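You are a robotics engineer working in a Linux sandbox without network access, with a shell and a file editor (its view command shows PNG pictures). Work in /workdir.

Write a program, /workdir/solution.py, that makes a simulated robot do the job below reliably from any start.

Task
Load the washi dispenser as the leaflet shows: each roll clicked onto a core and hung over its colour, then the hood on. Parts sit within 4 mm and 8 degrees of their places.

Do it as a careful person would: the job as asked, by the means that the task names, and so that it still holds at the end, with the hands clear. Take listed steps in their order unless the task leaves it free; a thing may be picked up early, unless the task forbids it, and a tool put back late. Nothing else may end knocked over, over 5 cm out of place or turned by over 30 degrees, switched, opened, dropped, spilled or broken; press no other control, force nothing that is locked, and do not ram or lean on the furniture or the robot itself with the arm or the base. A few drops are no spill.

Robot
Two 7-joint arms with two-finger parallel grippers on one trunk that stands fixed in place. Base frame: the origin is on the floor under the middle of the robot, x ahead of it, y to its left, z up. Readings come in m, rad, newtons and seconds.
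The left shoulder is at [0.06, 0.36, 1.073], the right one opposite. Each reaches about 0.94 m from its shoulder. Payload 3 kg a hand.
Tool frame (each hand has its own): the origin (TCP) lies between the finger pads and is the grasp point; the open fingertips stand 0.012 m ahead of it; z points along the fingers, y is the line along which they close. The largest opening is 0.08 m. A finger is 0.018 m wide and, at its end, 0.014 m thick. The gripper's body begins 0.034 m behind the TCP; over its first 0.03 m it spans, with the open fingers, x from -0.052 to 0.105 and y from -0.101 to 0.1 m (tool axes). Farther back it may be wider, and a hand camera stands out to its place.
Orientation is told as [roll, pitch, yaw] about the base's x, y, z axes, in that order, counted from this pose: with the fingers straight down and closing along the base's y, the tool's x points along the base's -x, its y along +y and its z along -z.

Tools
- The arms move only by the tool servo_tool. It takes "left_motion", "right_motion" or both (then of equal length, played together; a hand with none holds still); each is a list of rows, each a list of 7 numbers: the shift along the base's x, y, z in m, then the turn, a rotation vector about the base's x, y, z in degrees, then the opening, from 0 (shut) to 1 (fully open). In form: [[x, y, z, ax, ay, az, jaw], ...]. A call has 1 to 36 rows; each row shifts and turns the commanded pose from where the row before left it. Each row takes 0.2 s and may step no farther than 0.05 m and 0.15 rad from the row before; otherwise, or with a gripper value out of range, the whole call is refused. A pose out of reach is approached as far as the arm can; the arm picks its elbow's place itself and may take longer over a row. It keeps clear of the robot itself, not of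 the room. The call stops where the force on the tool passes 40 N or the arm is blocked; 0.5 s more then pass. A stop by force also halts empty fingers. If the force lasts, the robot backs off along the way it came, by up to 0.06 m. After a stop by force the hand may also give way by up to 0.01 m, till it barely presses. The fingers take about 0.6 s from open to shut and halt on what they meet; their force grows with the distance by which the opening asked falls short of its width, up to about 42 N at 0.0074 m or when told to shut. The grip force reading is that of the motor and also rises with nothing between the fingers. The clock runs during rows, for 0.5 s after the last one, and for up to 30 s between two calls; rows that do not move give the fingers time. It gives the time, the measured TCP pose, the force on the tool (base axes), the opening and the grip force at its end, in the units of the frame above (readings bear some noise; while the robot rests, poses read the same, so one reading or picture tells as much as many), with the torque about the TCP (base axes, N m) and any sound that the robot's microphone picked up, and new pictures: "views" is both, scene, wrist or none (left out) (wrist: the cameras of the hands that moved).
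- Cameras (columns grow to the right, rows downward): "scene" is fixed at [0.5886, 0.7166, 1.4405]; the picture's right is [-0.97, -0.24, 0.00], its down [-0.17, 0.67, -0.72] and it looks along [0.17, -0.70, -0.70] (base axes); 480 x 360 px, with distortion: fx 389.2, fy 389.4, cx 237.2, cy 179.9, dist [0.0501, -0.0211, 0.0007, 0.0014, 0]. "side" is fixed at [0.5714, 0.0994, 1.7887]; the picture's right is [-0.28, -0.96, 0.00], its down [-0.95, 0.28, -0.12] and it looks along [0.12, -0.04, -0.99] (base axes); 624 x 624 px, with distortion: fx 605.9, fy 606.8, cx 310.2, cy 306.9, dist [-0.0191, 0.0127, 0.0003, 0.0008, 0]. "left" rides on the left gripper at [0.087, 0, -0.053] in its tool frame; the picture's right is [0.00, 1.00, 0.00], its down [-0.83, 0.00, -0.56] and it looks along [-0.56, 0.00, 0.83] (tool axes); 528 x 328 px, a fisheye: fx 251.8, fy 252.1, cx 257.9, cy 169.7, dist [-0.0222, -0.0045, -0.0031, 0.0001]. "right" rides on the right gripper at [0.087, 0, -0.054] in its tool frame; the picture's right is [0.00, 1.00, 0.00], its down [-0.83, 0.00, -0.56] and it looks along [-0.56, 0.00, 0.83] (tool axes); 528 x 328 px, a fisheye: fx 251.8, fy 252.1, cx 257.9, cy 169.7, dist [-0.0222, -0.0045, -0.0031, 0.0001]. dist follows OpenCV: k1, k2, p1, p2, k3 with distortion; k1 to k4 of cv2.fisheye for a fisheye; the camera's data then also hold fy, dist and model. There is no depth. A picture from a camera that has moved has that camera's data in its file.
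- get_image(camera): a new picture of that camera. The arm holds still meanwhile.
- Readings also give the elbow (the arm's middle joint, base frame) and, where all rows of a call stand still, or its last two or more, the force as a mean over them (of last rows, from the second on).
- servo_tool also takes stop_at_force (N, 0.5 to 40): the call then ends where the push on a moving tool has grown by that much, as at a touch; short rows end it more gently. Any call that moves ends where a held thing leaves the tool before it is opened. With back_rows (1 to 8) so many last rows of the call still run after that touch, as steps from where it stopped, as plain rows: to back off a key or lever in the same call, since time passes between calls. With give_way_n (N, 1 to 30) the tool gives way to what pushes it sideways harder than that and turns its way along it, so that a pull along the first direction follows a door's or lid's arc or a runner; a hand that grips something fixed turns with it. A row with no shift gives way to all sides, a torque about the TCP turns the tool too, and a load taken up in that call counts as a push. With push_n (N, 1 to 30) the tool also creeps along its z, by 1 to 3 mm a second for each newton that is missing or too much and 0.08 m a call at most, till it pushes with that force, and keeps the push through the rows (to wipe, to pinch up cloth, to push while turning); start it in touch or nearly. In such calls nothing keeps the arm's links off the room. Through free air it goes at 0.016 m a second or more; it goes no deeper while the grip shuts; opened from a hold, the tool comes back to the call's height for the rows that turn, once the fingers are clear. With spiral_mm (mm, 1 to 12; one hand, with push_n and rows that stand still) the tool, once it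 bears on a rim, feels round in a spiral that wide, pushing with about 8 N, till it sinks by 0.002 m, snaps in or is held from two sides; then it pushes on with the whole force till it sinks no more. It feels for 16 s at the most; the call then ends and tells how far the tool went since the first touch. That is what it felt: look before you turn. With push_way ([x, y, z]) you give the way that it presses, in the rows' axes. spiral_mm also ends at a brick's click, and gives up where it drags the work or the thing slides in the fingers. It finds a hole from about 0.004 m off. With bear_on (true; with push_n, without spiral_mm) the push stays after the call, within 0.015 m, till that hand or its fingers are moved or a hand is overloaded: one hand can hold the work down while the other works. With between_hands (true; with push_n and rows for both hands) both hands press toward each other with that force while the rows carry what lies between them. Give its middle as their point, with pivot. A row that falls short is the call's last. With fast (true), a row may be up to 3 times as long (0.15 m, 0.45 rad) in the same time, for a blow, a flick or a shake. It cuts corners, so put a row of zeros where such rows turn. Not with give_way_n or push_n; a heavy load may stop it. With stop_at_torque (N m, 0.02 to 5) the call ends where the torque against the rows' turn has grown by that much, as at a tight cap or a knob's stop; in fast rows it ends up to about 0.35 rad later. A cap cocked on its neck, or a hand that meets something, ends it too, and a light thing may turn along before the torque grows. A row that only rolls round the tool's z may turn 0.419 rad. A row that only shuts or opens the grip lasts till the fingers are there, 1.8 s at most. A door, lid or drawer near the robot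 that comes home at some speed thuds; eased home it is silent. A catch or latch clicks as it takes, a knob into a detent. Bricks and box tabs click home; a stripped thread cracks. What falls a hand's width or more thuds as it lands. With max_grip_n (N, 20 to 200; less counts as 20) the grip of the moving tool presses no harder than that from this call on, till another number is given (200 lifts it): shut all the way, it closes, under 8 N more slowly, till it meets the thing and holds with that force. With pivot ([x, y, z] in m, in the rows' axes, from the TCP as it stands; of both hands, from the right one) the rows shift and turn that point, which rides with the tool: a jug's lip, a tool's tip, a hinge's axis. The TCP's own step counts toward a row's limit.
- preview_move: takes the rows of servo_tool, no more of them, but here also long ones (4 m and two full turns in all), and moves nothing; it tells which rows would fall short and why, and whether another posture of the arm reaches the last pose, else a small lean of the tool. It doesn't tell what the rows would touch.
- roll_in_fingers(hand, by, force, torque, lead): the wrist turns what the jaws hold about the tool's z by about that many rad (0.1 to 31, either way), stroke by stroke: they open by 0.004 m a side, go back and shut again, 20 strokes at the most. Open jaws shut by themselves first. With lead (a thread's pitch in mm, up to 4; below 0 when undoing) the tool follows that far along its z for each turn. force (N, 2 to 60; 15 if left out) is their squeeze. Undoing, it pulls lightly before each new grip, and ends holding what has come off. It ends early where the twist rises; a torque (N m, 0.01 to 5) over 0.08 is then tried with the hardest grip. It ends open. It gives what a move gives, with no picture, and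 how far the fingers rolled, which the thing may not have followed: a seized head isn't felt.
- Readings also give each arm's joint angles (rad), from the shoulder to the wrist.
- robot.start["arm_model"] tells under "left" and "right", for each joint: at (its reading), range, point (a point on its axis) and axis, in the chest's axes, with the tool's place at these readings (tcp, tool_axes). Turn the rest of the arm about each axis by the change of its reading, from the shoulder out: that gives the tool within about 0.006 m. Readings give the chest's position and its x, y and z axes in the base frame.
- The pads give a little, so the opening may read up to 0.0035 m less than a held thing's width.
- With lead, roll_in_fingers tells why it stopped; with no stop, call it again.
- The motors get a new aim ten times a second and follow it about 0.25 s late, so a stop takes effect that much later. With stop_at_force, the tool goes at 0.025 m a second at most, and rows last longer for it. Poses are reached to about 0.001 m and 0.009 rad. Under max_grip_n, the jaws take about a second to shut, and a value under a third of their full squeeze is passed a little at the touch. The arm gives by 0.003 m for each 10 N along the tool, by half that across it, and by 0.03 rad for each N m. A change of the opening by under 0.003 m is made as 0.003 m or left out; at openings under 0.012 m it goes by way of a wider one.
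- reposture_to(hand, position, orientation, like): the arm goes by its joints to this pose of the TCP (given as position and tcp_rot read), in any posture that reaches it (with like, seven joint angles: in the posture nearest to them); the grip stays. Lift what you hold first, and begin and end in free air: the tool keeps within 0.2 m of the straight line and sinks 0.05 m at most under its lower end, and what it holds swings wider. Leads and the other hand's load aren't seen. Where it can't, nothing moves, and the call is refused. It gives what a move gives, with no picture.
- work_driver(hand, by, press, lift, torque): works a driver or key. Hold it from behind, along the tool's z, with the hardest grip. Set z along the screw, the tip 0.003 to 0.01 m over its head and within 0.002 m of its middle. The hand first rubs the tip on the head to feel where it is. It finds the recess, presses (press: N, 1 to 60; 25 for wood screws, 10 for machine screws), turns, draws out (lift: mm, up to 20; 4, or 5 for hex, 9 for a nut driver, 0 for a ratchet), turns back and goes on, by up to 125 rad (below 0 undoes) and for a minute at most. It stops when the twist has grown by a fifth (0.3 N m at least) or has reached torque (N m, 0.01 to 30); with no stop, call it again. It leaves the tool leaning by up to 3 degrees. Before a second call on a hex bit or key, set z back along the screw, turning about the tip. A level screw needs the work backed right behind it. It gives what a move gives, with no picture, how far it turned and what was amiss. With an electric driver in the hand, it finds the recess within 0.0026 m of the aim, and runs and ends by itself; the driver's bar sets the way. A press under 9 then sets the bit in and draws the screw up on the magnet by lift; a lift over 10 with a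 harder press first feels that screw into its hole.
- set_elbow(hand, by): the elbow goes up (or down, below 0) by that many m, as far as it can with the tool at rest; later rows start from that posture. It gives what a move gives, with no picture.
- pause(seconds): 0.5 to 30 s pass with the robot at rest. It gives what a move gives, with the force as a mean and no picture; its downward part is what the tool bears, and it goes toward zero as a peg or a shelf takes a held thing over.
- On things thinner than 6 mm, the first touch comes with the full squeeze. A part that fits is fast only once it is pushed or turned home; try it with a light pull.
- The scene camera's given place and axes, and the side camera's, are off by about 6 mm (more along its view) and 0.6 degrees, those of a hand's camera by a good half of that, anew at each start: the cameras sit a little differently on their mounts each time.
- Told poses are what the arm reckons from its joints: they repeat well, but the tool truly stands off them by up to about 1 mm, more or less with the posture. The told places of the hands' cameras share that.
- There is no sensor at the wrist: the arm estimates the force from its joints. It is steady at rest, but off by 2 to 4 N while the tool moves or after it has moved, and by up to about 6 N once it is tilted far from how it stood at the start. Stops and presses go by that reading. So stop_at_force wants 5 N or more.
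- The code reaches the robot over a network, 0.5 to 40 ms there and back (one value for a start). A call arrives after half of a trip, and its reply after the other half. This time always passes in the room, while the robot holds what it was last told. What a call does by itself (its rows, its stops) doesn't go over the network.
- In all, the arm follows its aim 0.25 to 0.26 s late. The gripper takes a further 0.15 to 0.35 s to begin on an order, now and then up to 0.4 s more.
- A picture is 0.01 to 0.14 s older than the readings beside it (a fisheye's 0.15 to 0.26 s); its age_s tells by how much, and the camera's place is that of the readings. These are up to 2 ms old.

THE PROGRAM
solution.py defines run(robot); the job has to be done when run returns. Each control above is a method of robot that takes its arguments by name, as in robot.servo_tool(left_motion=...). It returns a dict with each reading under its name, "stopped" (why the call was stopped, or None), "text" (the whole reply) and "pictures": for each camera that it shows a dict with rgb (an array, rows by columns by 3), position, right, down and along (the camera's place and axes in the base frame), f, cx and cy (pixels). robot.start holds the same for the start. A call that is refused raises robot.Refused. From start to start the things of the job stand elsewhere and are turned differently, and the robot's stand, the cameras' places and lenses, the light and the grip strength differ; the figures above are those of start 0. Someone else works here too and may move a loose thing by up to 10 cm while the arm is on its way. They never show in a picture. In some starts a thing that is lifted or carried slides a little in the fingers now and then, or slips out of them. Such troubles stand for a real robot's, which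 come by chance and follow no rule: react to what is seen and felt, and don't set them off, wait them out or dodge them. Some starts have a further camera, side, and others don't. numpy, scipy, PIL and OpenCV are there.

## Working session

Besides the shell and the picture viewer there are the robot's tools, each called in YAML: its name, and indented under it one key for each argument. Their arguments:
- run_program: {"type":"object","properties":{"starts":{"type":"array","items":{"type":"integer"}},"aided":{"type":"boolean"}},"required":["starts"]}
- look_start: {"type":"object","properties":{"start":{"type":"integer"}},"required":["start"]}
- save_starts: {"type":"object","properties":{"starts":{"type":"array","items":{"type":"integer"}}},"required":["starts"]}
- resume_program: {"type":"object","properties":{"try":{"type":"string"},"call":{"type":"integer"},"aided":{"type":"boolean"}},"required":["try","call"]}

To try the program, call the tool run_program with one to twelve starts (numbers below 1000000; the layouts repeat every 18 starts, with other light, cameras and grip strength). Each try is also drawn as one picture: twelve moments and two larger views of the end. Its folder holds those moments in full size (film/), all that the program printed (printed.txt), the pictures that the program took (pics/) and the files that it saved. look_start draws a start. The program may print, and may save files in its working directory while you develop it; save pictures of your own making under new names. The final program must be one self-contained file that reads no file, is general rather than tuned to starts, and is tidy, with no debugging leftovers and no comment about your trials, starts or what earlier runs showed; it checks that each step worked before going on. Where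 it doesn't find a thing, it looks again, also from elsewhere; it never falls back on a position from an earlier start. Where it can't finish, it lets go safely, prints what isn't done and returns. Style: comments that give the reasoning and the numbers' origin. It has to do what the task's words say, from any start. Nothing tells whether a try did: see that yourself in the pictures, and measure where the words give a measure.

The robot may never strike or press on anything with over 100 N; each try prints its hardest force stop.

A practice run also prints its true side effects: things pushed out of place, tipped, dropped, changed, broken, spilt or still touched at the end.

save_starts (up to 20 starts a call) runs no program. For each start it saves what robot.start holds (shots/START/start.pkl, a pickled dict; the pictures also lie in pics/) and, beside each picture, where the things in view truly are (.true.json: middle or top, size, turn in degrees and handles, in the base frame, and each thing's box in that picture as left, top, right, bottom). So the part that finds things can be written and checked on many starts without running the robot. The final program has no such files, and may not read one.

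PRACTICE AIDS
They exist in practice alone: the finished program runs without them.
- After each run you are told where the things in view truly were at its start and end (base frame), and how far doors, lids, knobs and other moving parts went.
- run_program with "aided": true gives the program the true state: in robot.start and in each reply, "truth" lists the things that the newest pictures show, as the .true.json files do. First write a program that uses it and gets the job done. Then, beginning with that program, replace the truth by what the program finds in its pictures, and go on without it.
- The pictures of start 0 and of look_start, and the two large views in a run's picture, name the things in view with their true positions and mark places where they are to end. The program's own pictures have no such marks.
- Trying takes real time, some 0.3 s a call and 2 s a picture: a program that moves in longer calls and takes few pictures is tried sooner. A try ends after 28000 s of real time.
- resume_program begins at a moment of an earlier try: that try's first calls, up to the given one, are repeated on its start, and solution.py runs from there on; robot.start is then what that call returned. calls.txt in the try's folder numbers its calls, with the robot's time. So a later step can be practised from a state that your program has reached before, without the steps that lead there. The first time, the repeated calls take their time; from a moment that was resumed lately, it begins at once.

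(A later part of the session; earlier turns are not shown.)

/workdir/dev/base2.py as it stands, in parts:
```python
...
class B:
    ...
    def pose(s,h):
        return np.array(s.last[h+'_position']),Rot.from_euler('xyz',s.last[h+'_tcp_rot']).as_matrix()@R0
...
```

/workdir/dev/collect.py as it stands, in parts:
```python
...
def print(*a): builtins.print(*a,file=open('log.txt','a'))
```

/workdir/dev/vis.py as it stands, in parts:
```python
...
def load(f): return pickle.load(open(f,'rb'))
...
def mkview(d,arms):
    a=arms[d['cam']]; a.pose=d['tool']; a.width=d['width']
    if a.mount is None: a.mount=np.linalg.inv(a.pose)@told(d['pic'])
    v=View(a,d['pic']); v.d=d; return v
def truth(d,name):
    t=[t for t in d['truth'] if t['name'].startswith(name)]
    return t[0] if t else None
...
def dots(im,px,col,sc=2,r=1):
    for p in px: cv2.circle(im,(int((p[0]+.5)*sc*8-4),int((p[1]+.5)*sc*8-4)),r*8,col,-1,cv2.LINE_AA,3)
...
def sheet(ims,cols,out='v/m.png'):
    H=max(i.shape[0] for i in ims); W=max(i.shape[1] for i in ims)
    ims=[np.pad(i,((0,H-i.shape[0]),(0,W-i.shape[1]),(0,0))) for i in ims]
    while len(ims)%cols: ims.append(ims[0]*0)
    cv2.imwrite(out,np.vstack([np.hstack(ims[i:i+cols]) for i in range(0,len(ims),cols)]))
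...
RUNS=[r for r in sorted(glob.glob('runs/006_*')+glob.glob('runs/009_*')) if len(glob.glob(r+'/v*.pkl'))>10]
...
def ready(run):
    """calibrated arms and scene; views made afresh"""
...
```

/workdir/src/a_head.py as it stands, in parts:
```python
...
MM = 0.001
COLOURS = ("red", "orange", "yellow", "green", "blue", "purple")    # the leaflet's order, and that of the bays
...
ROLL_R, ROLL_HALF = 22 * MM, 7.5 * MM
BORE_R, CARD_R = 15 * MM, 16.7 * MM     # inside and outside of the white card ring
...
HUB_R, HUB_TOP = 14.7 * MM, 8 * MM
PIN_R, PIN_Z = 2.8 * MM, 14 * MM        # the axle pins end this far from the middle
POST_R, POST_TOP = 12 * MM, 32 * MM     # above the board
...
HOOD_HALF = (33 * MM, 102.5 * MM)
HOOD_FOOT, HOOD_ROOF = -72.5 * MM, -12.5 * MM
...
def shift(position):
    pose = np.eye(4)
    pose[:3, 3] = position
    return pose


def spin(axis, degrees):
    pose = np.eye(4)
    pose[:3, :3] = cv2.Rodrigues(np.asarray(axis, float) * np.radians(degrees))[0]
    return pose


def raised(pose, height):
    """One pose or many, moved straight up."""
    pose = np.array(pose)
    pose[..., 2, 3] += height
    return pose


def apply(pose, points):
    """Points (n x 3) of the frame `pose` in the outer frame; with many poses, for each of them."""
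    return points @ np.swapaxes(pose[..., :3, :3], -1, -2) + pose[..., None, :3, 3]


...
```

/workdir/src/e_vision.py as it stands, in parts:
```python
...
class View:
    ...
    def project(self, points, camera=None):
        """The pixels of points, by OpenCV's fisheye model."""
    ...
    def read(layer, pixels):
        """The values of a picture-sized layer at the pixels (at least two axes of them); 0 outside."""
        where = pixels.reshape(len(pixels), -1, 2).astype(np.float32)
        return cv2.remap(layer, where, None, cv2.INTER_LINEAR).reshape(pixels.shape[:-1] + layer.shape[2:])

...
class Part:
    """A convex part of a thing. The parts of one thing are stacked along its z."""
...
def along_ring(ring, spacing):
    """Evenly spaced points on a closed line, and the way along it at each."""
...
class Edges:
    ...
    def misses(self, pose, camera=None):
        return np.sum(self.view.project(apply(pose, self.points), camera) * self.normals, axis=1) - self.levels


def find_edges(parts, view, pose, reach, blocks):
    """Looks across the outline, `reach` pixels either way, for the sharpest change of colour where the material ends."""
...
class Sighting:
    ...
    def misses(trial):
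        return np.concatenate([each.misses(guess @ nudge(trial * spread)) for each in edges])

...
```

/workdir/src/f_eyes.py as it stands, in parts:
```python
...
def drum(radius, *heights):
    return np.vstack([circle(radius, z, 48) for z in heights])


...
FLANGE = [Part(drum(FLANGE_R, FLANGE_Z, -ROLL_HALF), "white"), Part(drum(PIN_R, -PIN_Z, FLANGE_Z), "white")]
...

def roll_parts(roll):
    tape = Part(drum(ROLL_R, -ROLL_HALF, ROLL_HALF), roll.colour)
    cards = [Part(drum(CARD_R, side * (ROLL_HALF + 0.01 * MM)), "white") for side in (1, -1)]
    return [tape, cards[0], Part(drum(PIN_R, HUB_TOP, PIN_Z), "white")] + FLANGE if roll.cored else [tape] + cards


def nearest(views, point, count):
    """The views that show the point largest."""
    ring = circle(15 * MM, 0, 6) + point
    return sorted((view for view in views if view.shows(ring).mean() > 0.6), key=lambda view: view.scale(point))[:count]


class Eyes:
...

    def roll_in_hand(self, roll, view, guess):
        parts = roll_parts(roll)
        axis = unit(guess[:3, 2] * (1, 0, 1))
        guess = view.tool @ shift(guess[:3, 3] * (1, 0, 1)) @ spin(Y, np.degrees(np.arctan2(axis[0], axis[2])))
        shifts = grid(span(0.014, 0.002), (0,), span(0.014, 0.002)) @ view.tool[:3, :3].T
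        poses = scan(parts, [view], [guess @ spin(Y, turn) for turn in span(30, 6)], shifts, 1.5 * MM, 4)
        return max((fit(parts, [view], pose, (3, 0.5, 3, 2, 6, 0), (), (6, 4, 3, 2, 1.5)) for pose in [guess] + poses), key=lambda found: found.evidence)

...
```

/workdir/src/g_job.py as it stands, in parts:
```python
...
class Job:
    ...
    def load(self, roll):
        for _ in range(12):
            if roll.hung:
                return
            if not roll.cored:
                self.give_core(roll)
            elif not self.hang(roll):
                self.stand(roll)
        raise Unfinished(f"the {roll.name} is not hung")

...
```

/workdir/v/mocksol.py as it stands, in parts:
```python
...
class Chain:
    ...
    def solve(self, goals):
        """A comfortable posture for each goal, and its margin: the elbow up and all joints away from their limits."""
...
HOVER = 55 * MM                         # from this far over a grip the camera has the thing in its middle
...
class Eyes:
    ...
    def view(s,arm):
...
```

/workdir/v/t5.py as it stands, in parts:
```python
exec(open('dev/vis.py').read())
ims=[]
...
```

View /workdir/v/m.png

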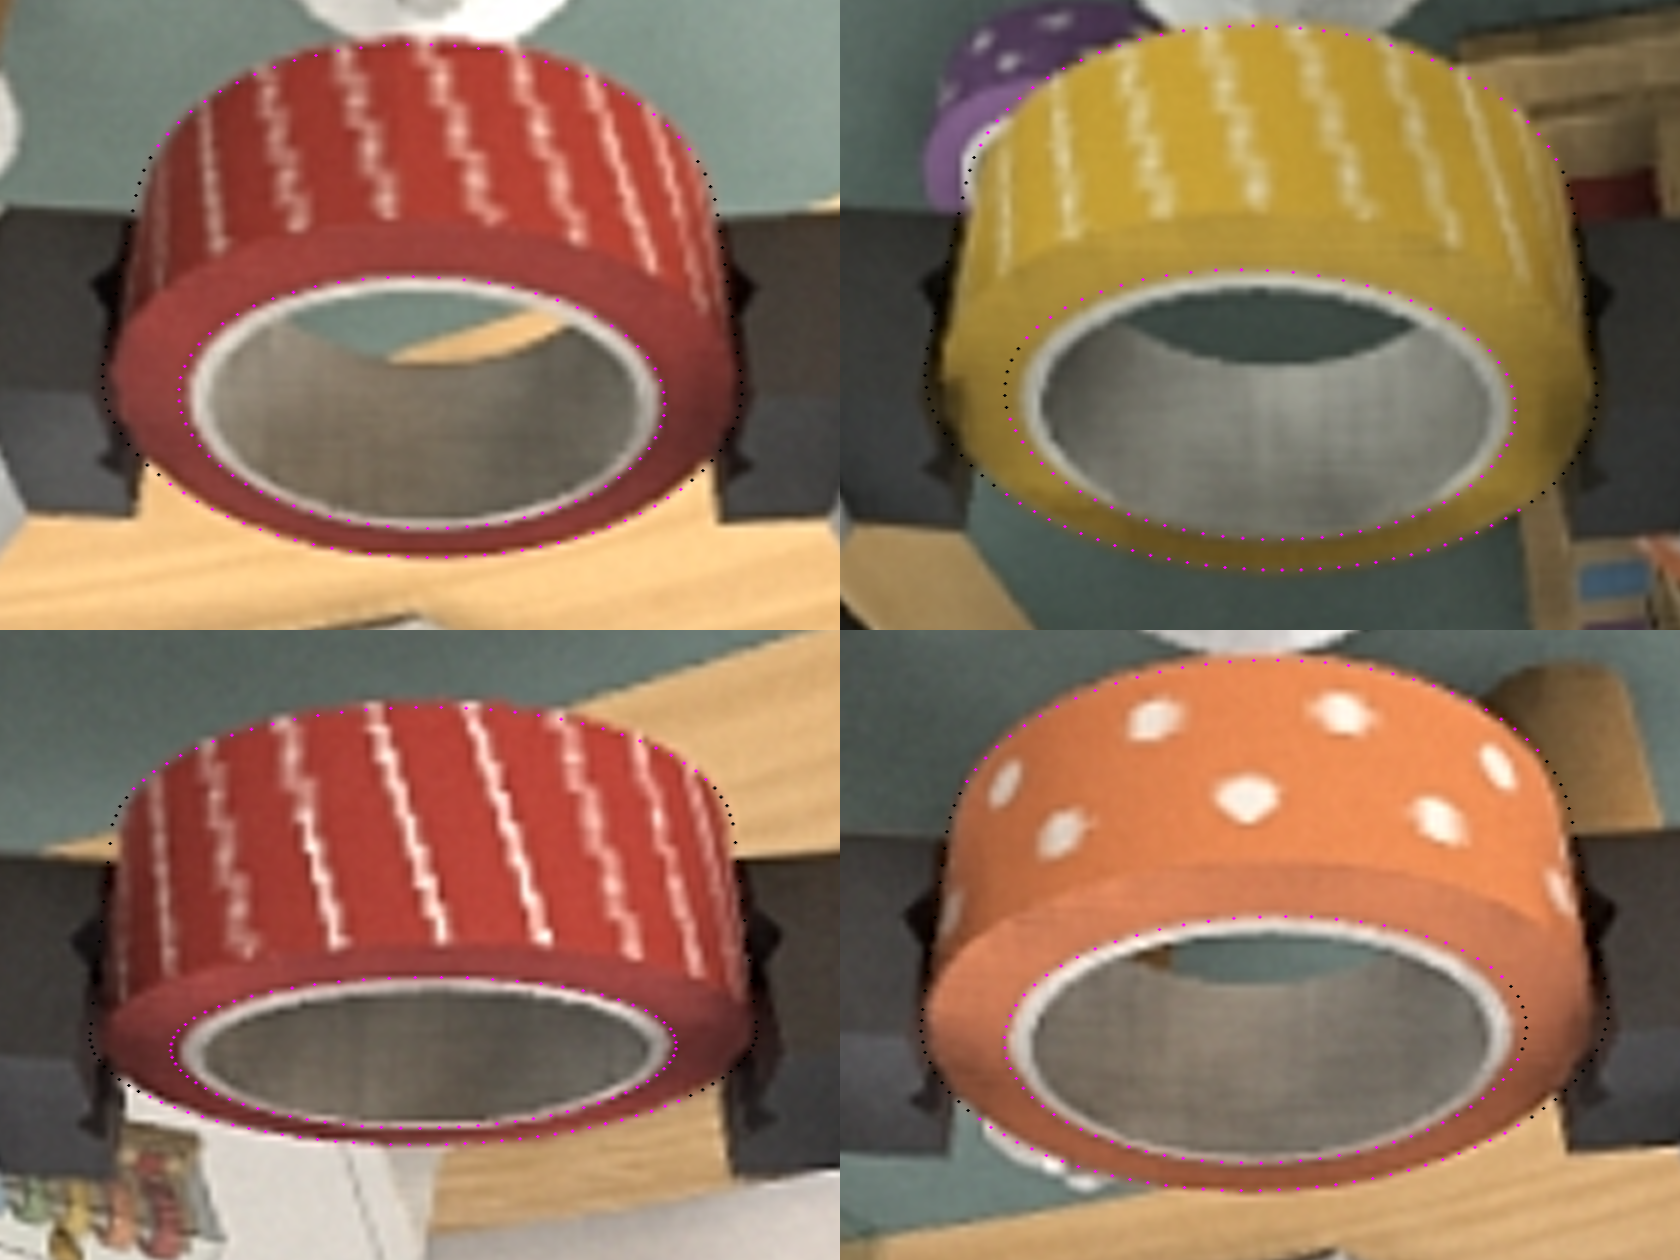

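```bash
cd /workdir && sed -i 's/^ROLL_R, ROLL_HALF = .*/ROLL_R, ROLL_HALF = 22.15 * MM, 7.6 * MM/; s/^FLANGE_R, FLANGE_Z = .*/FLANGE_R, FLANGE_Z = 17.55 * MM, -9.15 * MM/; s/PIN_R, PIN_Z = 2.8 \* MM, 14 \* MM  /PIN_R, PIN_Z = 2.9 * MM, 14.2 * MM/' src/a_head.py && cat > v/t6.py <<'EOF'
exec(open('dev/vis.py').read())
rows=[]
for run in RUNS[:6]:
    arms,D,eyes=ready(run); sc=eyes.scene
    for i,d in enumerate(D):
        tag=d['tag']
        if not(tag.startswith('carry') and 'give_core' in tag) or d['width']<0.03: continue
        col=d['colour']
        for r in sc.rolls: r.pose,r.cored,r.hung=d['rolls'][r.colour]
        roll=sc.rolls[COLOURS.index(col)]; T=truth(d,col); v=mkview(d,arms)
        take=D[i-1]['tool']; g=np.linalg.inv(raised(take,-HOVER))@roll.pose
        f=eyes.roll_in_hand(roll,v,g); c=np.array(T['centre'])
        E=find_edges(roll_parts(roll),v,f.pose,3,()); P=E.points.copy(); r=np.hypot(P[:,0],P[:,1]); m0=E.misses(f.pose)
        rad=P/r[:,None]; tape=r>0.021; card=~tape
        dirs=[rad*X*tape[:,None],rad*Y*tape[:,None],rad*X*card[:,None],rad*Y*card[:,None]]
        J=[]
        for dd in dirs:
            E.points=P+dd*1e-4; J.append((E.misses(f.pose)-m0)*10)
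        E.points=P
        K=[(E.misses(shift(a*1e-4)@f.pose)-m0)*10 for a in np.eye(3)]+[(E.misses(f.pose@spin(a,0.1))-m0)*10 for a in (X,Y)]
        ok=np.abs(m0)<2.5; rows.append((tag,np.array(J).T[ok],np.array(K).T[ok],m0[ok],(f.pose[:3,3]-c)*1000,v.tool,d['width']))
sig=0.5;A=np.zeros((4,4)); b=np.zeros(4); s=0.6
for tag,J,K,m,e,tool,w in rows:
    J2=np.vstack([J/s,np.zeros((3,4))]); K2=np.vstack([K/s,np.eye(3,5)/sig]); r=np.concatenate([m/s,e/sig])
    Pm=np.eye(len(r))-K2@np.linalg.pinv(K2); A+=J2.T@Pm@J2; b+=J2.T@Pm@r
    x=-np.linalg.solve(J2.T@Pm@J2,J2.T@Pm@r); print(w,x.round(2))
x=-np.linalg.solve(A,b); print('tape x y card x y',x.round(3))
R=[]
for tag,J,K,m,e,tool,w in rows:
    p=-np.linalg.lstsq(K,m+J@x,rcond=None)[0]; R.append([*((e+p[:3])@tool[:3,:3]),np.std(m),np.std(m+J@x+K@p)])
print(np.mean(R,0).round(2),np.std(R,0).round(2)[:3])
EOF
export OMP_NUM_THREADS=1 OPENBLAS_NUM_THREADS=1 && python v/t6.py
```

```text
0.0407 [-2.69 -1.02 -5.99 -0.71]
0.0406 [ 0.62 -1.2   1.44 -0.68]
0.0405 [-0.5  -0.68 -0.37 -0.73]
0.0409 [-0.63 -0.82 -1.42 -0.54]
0.0407 [ 0.37 -1.25  1.02 -0.77]
0.0405 [ -5.55  -0.01 -14.18  -0.22]
0.0411 [ 0.48 -1.03  0.64 -0.69]
0.0408 [-0.54 -0.77 -1.23 -0.78]
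0.0406 [-1.74 -0.71 -3.18 -0.62]
0.0408 [-3.69 -0.68 -4.28 -0.86]
0.0406 [-0.75 -0.85 -2.7  -0.62]
0.0408 [-2.33 -0.89 -4.78 -0.6 ]
0.0408 [ 0.2  -1.04  0.3  -0.73]
0.041 [ 0.1  -1.08  0.11 -0.76]
0.0414 [ 0.12 -1.09  0.15 -0.92]
0.041 [ 0.31 -1.04  0.57 -0.86]
0.0407 [ 0.52 -0.96  0.49 -0.81]
0.041 [-0.27 -0.8  -0.71 -0.63]
0.0407 [ 0.39 -0.94  0.43 -0.77]
0.0407 [-0.35 -1.17 -0.99 -0.63]
0.041 [ 0.22 -1.05 -0.12 -0.71]
0.0407 [-1.63 -0.55 -2.8  -0.64]
0.0407 [ 0.38 -1.16  0.37 -0.83]
0.0409 [ 0.3  -1.07  0.4  -0.73]
0.0409 [-0.03 -1.08 -0.02 -0.87]
0.0412 [ 0.05 -0.96  0.   -0.88]
0.0409 [-0.66 -1.05 -1.59 -0.68]
0.0409 [ 0.09 -0.91  0.2  -0.8 ]
0.0412 [-0.48 -0.95 -1.08 -0.65]
tape x y card x y [-0.028 -0.983 -0.217 -0.741]
[-0.42  0.35 -0.63  0.63  0.4 ] [0.49 0.43 0.54]
```

```bash
cd /workdir && python - <<'EOF'
s=open('src/f_eyes.py').read()
a=s.index('def roll_parts'); b=s.index('def nearest')
s=s[:a]+'''def roll_parts(roll, width=np.inf):
    if roll.cored:
        return [Part(drum(ROLL_R, -ROLL_HALF, ROLL_HALF), roll.colour), Part(drum(CARD_R, ROLL_HALF + 1e-5), "white"),
                Part(drum(PIN_R, HUB_TOP, PIN_Z), "white"), *FLANGE]
    # Without a core the roll gives in the grip, along y. The pads make its width read 1.5 mm short.
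    oval = (1, min(1, (width + 1.5 * MM) / (2 * ROLL_R)), 1)
    return [Part(drum(ROLL_R, -ROLL_HALF, ROLL_HALF) * oval, roll.colour),
            *(Part(drum(CARD_R, side * (ROLL_HALF + 1e-5)) * oval, "white") for side in (1, -1))]


'''+s[b:]
s=s.replace('''    def roll_in_hand(self, roll, view, guess):
        parts = roll_parts(roll)''','''    def roll_in_hand(self, roll, view, guess):
        parts = roll_parts(roll, view.arm.width)''')
open('src/f_eyes.py','w').write(s)
EOF
export OMP_NUM_THREADS=1 OPENBLAS_NUM_THREADS=1 && python v/t2.py | tail -22; cat > v/t7.py <<'EOF'
exec(open('dev/vis.py').read())
ims=[]
for run in RUNS[6:9]:
    D=[load(f) for f in sorted(glob.glob(f'{run}/v*.pkl'))]
    for d in D[14:]:
        ims.append(d['pic']['rgb'][...,::-1]); print(run,d['tag'],truth(d,'dust'))
sheet(ims,3)
EOF
python v/t7.py
```

```text
    [ 0.29  0.48  0.3   0.15 25.5   0.05  0.04]
pick_press_give_core 27 
    [  0.78  -0.7   -1.33   0.59 133.13   0.97   1.  ] 
    [3.94 5.6  1.65 0.23 6.6  0.03 0.  ]
carry_press_give_core 24 
    [ -0.2    0.38  -0.78   0.52 118.9    0.95   0.72] 
    [ 0.51  0.4   0.75  0.31 24.29  0.06  0.03]
pick_set_down_stand 24 
    [  0.01   0.39  -0.26   0.42 156.75   0.92   1.  ] 
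    [0.3  0.41 0.65 0.17 9.66 0.03 0.  ]
carry_set_down_stand 23 
    [ 0.1   0.36 -0.8  -0.16 72.13  0.98  0.54] 
    [ 0.45  0.56  0.77  0.12 14.64  0.02  0.09]
pick_hang 23 
    [  0.21   0.51  -0.21  -0.42 112.5    0.92   1.  ] 
    [ 0.54  0.46  0.56  0.42 12.08  0.04  0.  ]
carry_hang 23 
    [  0.26   0.46  -0.86  -1.16 103.7    0.99   0.54] 
    [0.66 0.44 0.68 0.44 7.77 0.01 0.05]
hang 23 
    [ 0.05  0.43 -0.36 -0.3  74.17  0.92  0.66] 
    [ 0.54  0.42  0.52  0.21 10.58  0.06  0.1 ]
runs/009_start24 look__do {'name': 'dust hood', 'centre': [0.756, 0.265, 0.788], 'size': [0.205, 0.066, 0.079], 'yaw': 89.0, 'tilt': 0, 'foot_top_z': [0.749, 0.828]}
runs/009_start24 look__do {'name': 'dust hood', 'centre': [0.756, 0.265, 0.788], 'size': [0.205, 0.066, 0.079], 'yaw': 89.0, 'tilt': 0, 'foot_top_z': [0.749, 0.828]}
runs/009_start24 look__do {'name': 'dust hood', 'centre': [0.756, 0.265, 0.788], 'size': [0.205, 0.066, 0.079], 'yaw': 89.0, 'tilt': 0, 'foot_top_z': [0.749, 0.828]}
runs/009_start24 _do_<module> {'name': 'dust hood', 'centre': [0.756, 0.265, 0.788], 'size': [0.205, 0.066, 0.079], 'yaw': 89.0, 'tilt': 0, 'foot_top_z': [0.749, 0.828]}
runs/009_start24 pick__do {'name': 'dust hood', 'centre': [0.756, 0.265, 0.788], 'size': [0.205, 0.066, 0.079], 'yaw': 89.0, 'tilt': 0, 'foot_top_z': [0.749, 0.828]}
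runs/009_start24 _do_<module> {'name': 'dust hood', 'centre': [0.64, -0.025, 0.861], 'size': [0.205, 0.066, 0.079], 'yaw': 90.0, 'tilt': 0, 'foot_top_z': [0.821, 0.901]}
runs/009_start25 look__do {'name': 'dust hood', 'centre': [0.841, 0.103, 0.788], 'size': [0.205, 0.066, 0.079], 'yaw': 104.0, 'tilt': 0, 'foot_top_z': [0.749, 0.828]}
runs/009_start25 look__do {'name': 'dust hood', 'centre': [0.841, 0.103, 0.788], 'size': [0.205, 0.066, 0.079], 'yaw': 104.0, 'tilt': 0, 'foot_top_z': [0.749, 0.828]}
runs/009_start25 look__do {'name': 'dust hood', 'centre': [0.841, 0.103, 0.788], 'size': [0.205, 0.066, 0.079], 'yaw': 104.0, 'tilt': 0, 'foot_top_z': [0.749, 0.828]}
runs/009_start25 _do_<module> {'name': 'dust hood', 'centre': [0.841, 0.103, 0.788], 'size': [0.205, 0.066, 0.079], 'yaw': 104.0, 'tilt': 0, 'foot_top_z': [0.749, 0.828]}
runs/009_start25 pick__do {'name': 'dust hood', 'centre': [0.841, 0.103, 0.788], 'size': [0.205, 0.066, 0.079], 'yaw': 104.0, 'tilt': 0, 'foot_top_z': [0.749, 0.828]}
runs/009_start25 _do_<module> {'name': 'dust hood', 'centre': [0.689, -0.025, 0.861], 'size': [0.205, 0.066, 0.079], 'yaw': 90.0, 'tilt': 0, 'foot_top_z': [0.821, 0.901]}
runs/009_start26 look__do {'name': 'dust hood', 'centre': [0.742, -0.34, 0.785], 'size': [0.205, 0.066, 0.079], 'yaw': 77.0, 'tilt': 8, 'foot_top_z': [0.74, 0.83]}
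runs/009_start26 look__do {'name': 'dust hood', 'centre': [0.742, -0.34, 0.785], 'size': [0.205, 0.066, 0.079], 'yaw': 77.0, 'tilt': 8, 'foot_top_z': [0.74, 0.83]}
runs/009_start26 look__do {'name': 'dust hood', 'centre': [0.742, -0.34, 0.785], 'size': [0.205, 0.066, 0.079], 'yaw': 77.0, 'tilt': 8, 'foot_top_z': [0.74, 0.83]}
runs/009_start26 _do_<module> {'name': 'dust hood', 'centre': [0.742, -0.34, 0.785], 'size': [0.205, 0.066, 0.079], 'yaw': 77.0, 'tilt': 8, 'foot_top_z': [0.74, 0.83]}
runs/009_start26 pick__do {'name': 'dust hood', 'centre': [0.742, -0.34, 0.785], 'size': [0.205, 0.066, 0.079], 'yaw': 77.0, 'tilt': 8, 'foot_top_z': [0.74, 0.83]}
runs/009_start26 _do_<module> {'name': 'dust hood', 'centre': [0.59, -0.025, 0.861], 'size': [0.205, 0.066, 0.079], 'yaw': 90.0, 'tilt': 1, 'foot_top_z': [0.82, 0.902]}
```

View /workdir/v/m.png

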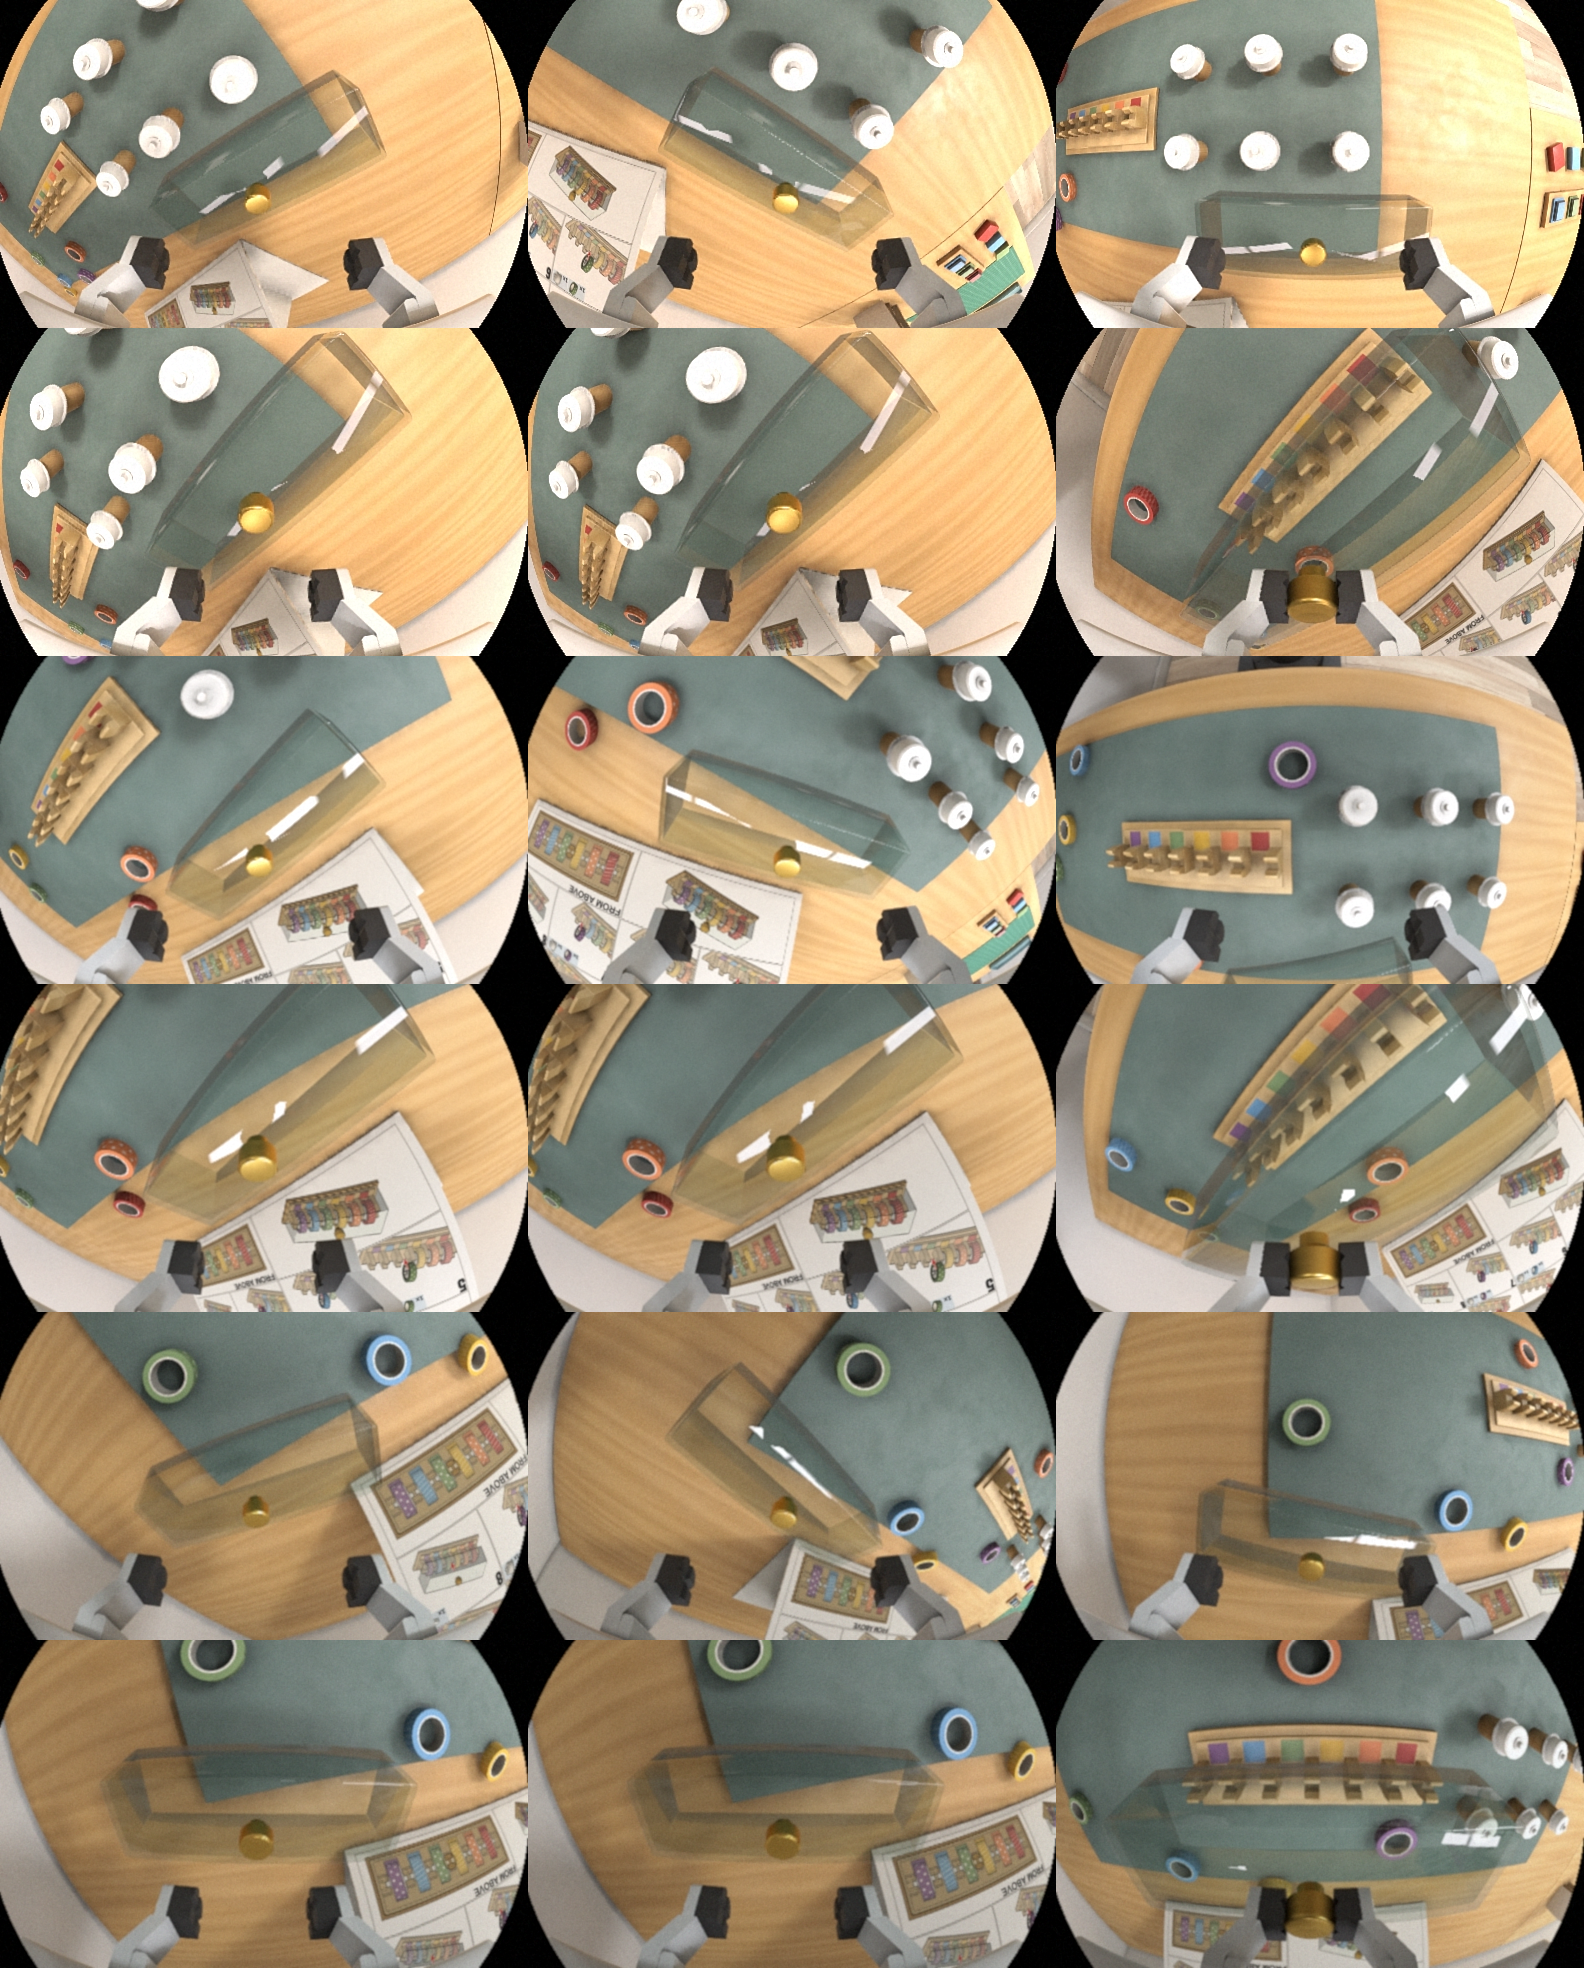

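```bash
cd /workdir && cat >> dev/vis.py <<'EOF'
def true_hood(d,board):
    t=truth(d,'dust'); R=spin(Z,t['yaw']-90)
    if t['tilt']>2: R=R@spin(Y,t['tilt']*np.sign(R[0,0])*np.sign(t['centre'][0]-board[0,3]))
    return shift(t['centre'])@R@shift((0,0,0.033))
EOF
cat > v/t7.py <<'EOF'
exec(open('dev/vis.py').read())
ims=[]
for run,i in ((RUNS[8],17),(RUNS[8],19),(RUNS[6],15)):
    arms,D,eyes=ready(run); d=D[i]; v=mkview(d,arms); H=true_hood(d,eyes.scene.board)
    L=np.log(v.rgb.mean(2)+4); hp=np.hypot(cv2.Sobel(L,-1,1,0),cv2.Sobel(L,-1,0,1))/8
    a=cv2.resize(v.lens['rgb'][...,::-1],None,fx=2,fy=2,interpolation=cv2.INTER_CUBIC)[:,60:-60]
    b=cv2.resize(cv2.cvtColor((255-hp*5000).clip(0,255).astype(np.uint8),cv2.COLOR_GRAY2BGR),None,fx=2,fy=2,interpolation=cv2.INTER_CUBIC)
    for z in (HOOD_FOOT,HOOD_ROOF):
        ring=np.array([(-1,-1,0),(1,-1,0),(1,1,0),(-1,1,0)])*(*HOOD_HALF,0)+z*Z
        dots(b,v.project(apply(H,along_ring(ring,0.008)[0])),(0,0,255))
    ims+=[a,b[:,60:-60]]
sheet(ims,2)
EOF
export OMP_NUM_THREADS=1 OPENBLAS_NUM_THREADS=1; python v/t7.py
```

```text
(no output)
```

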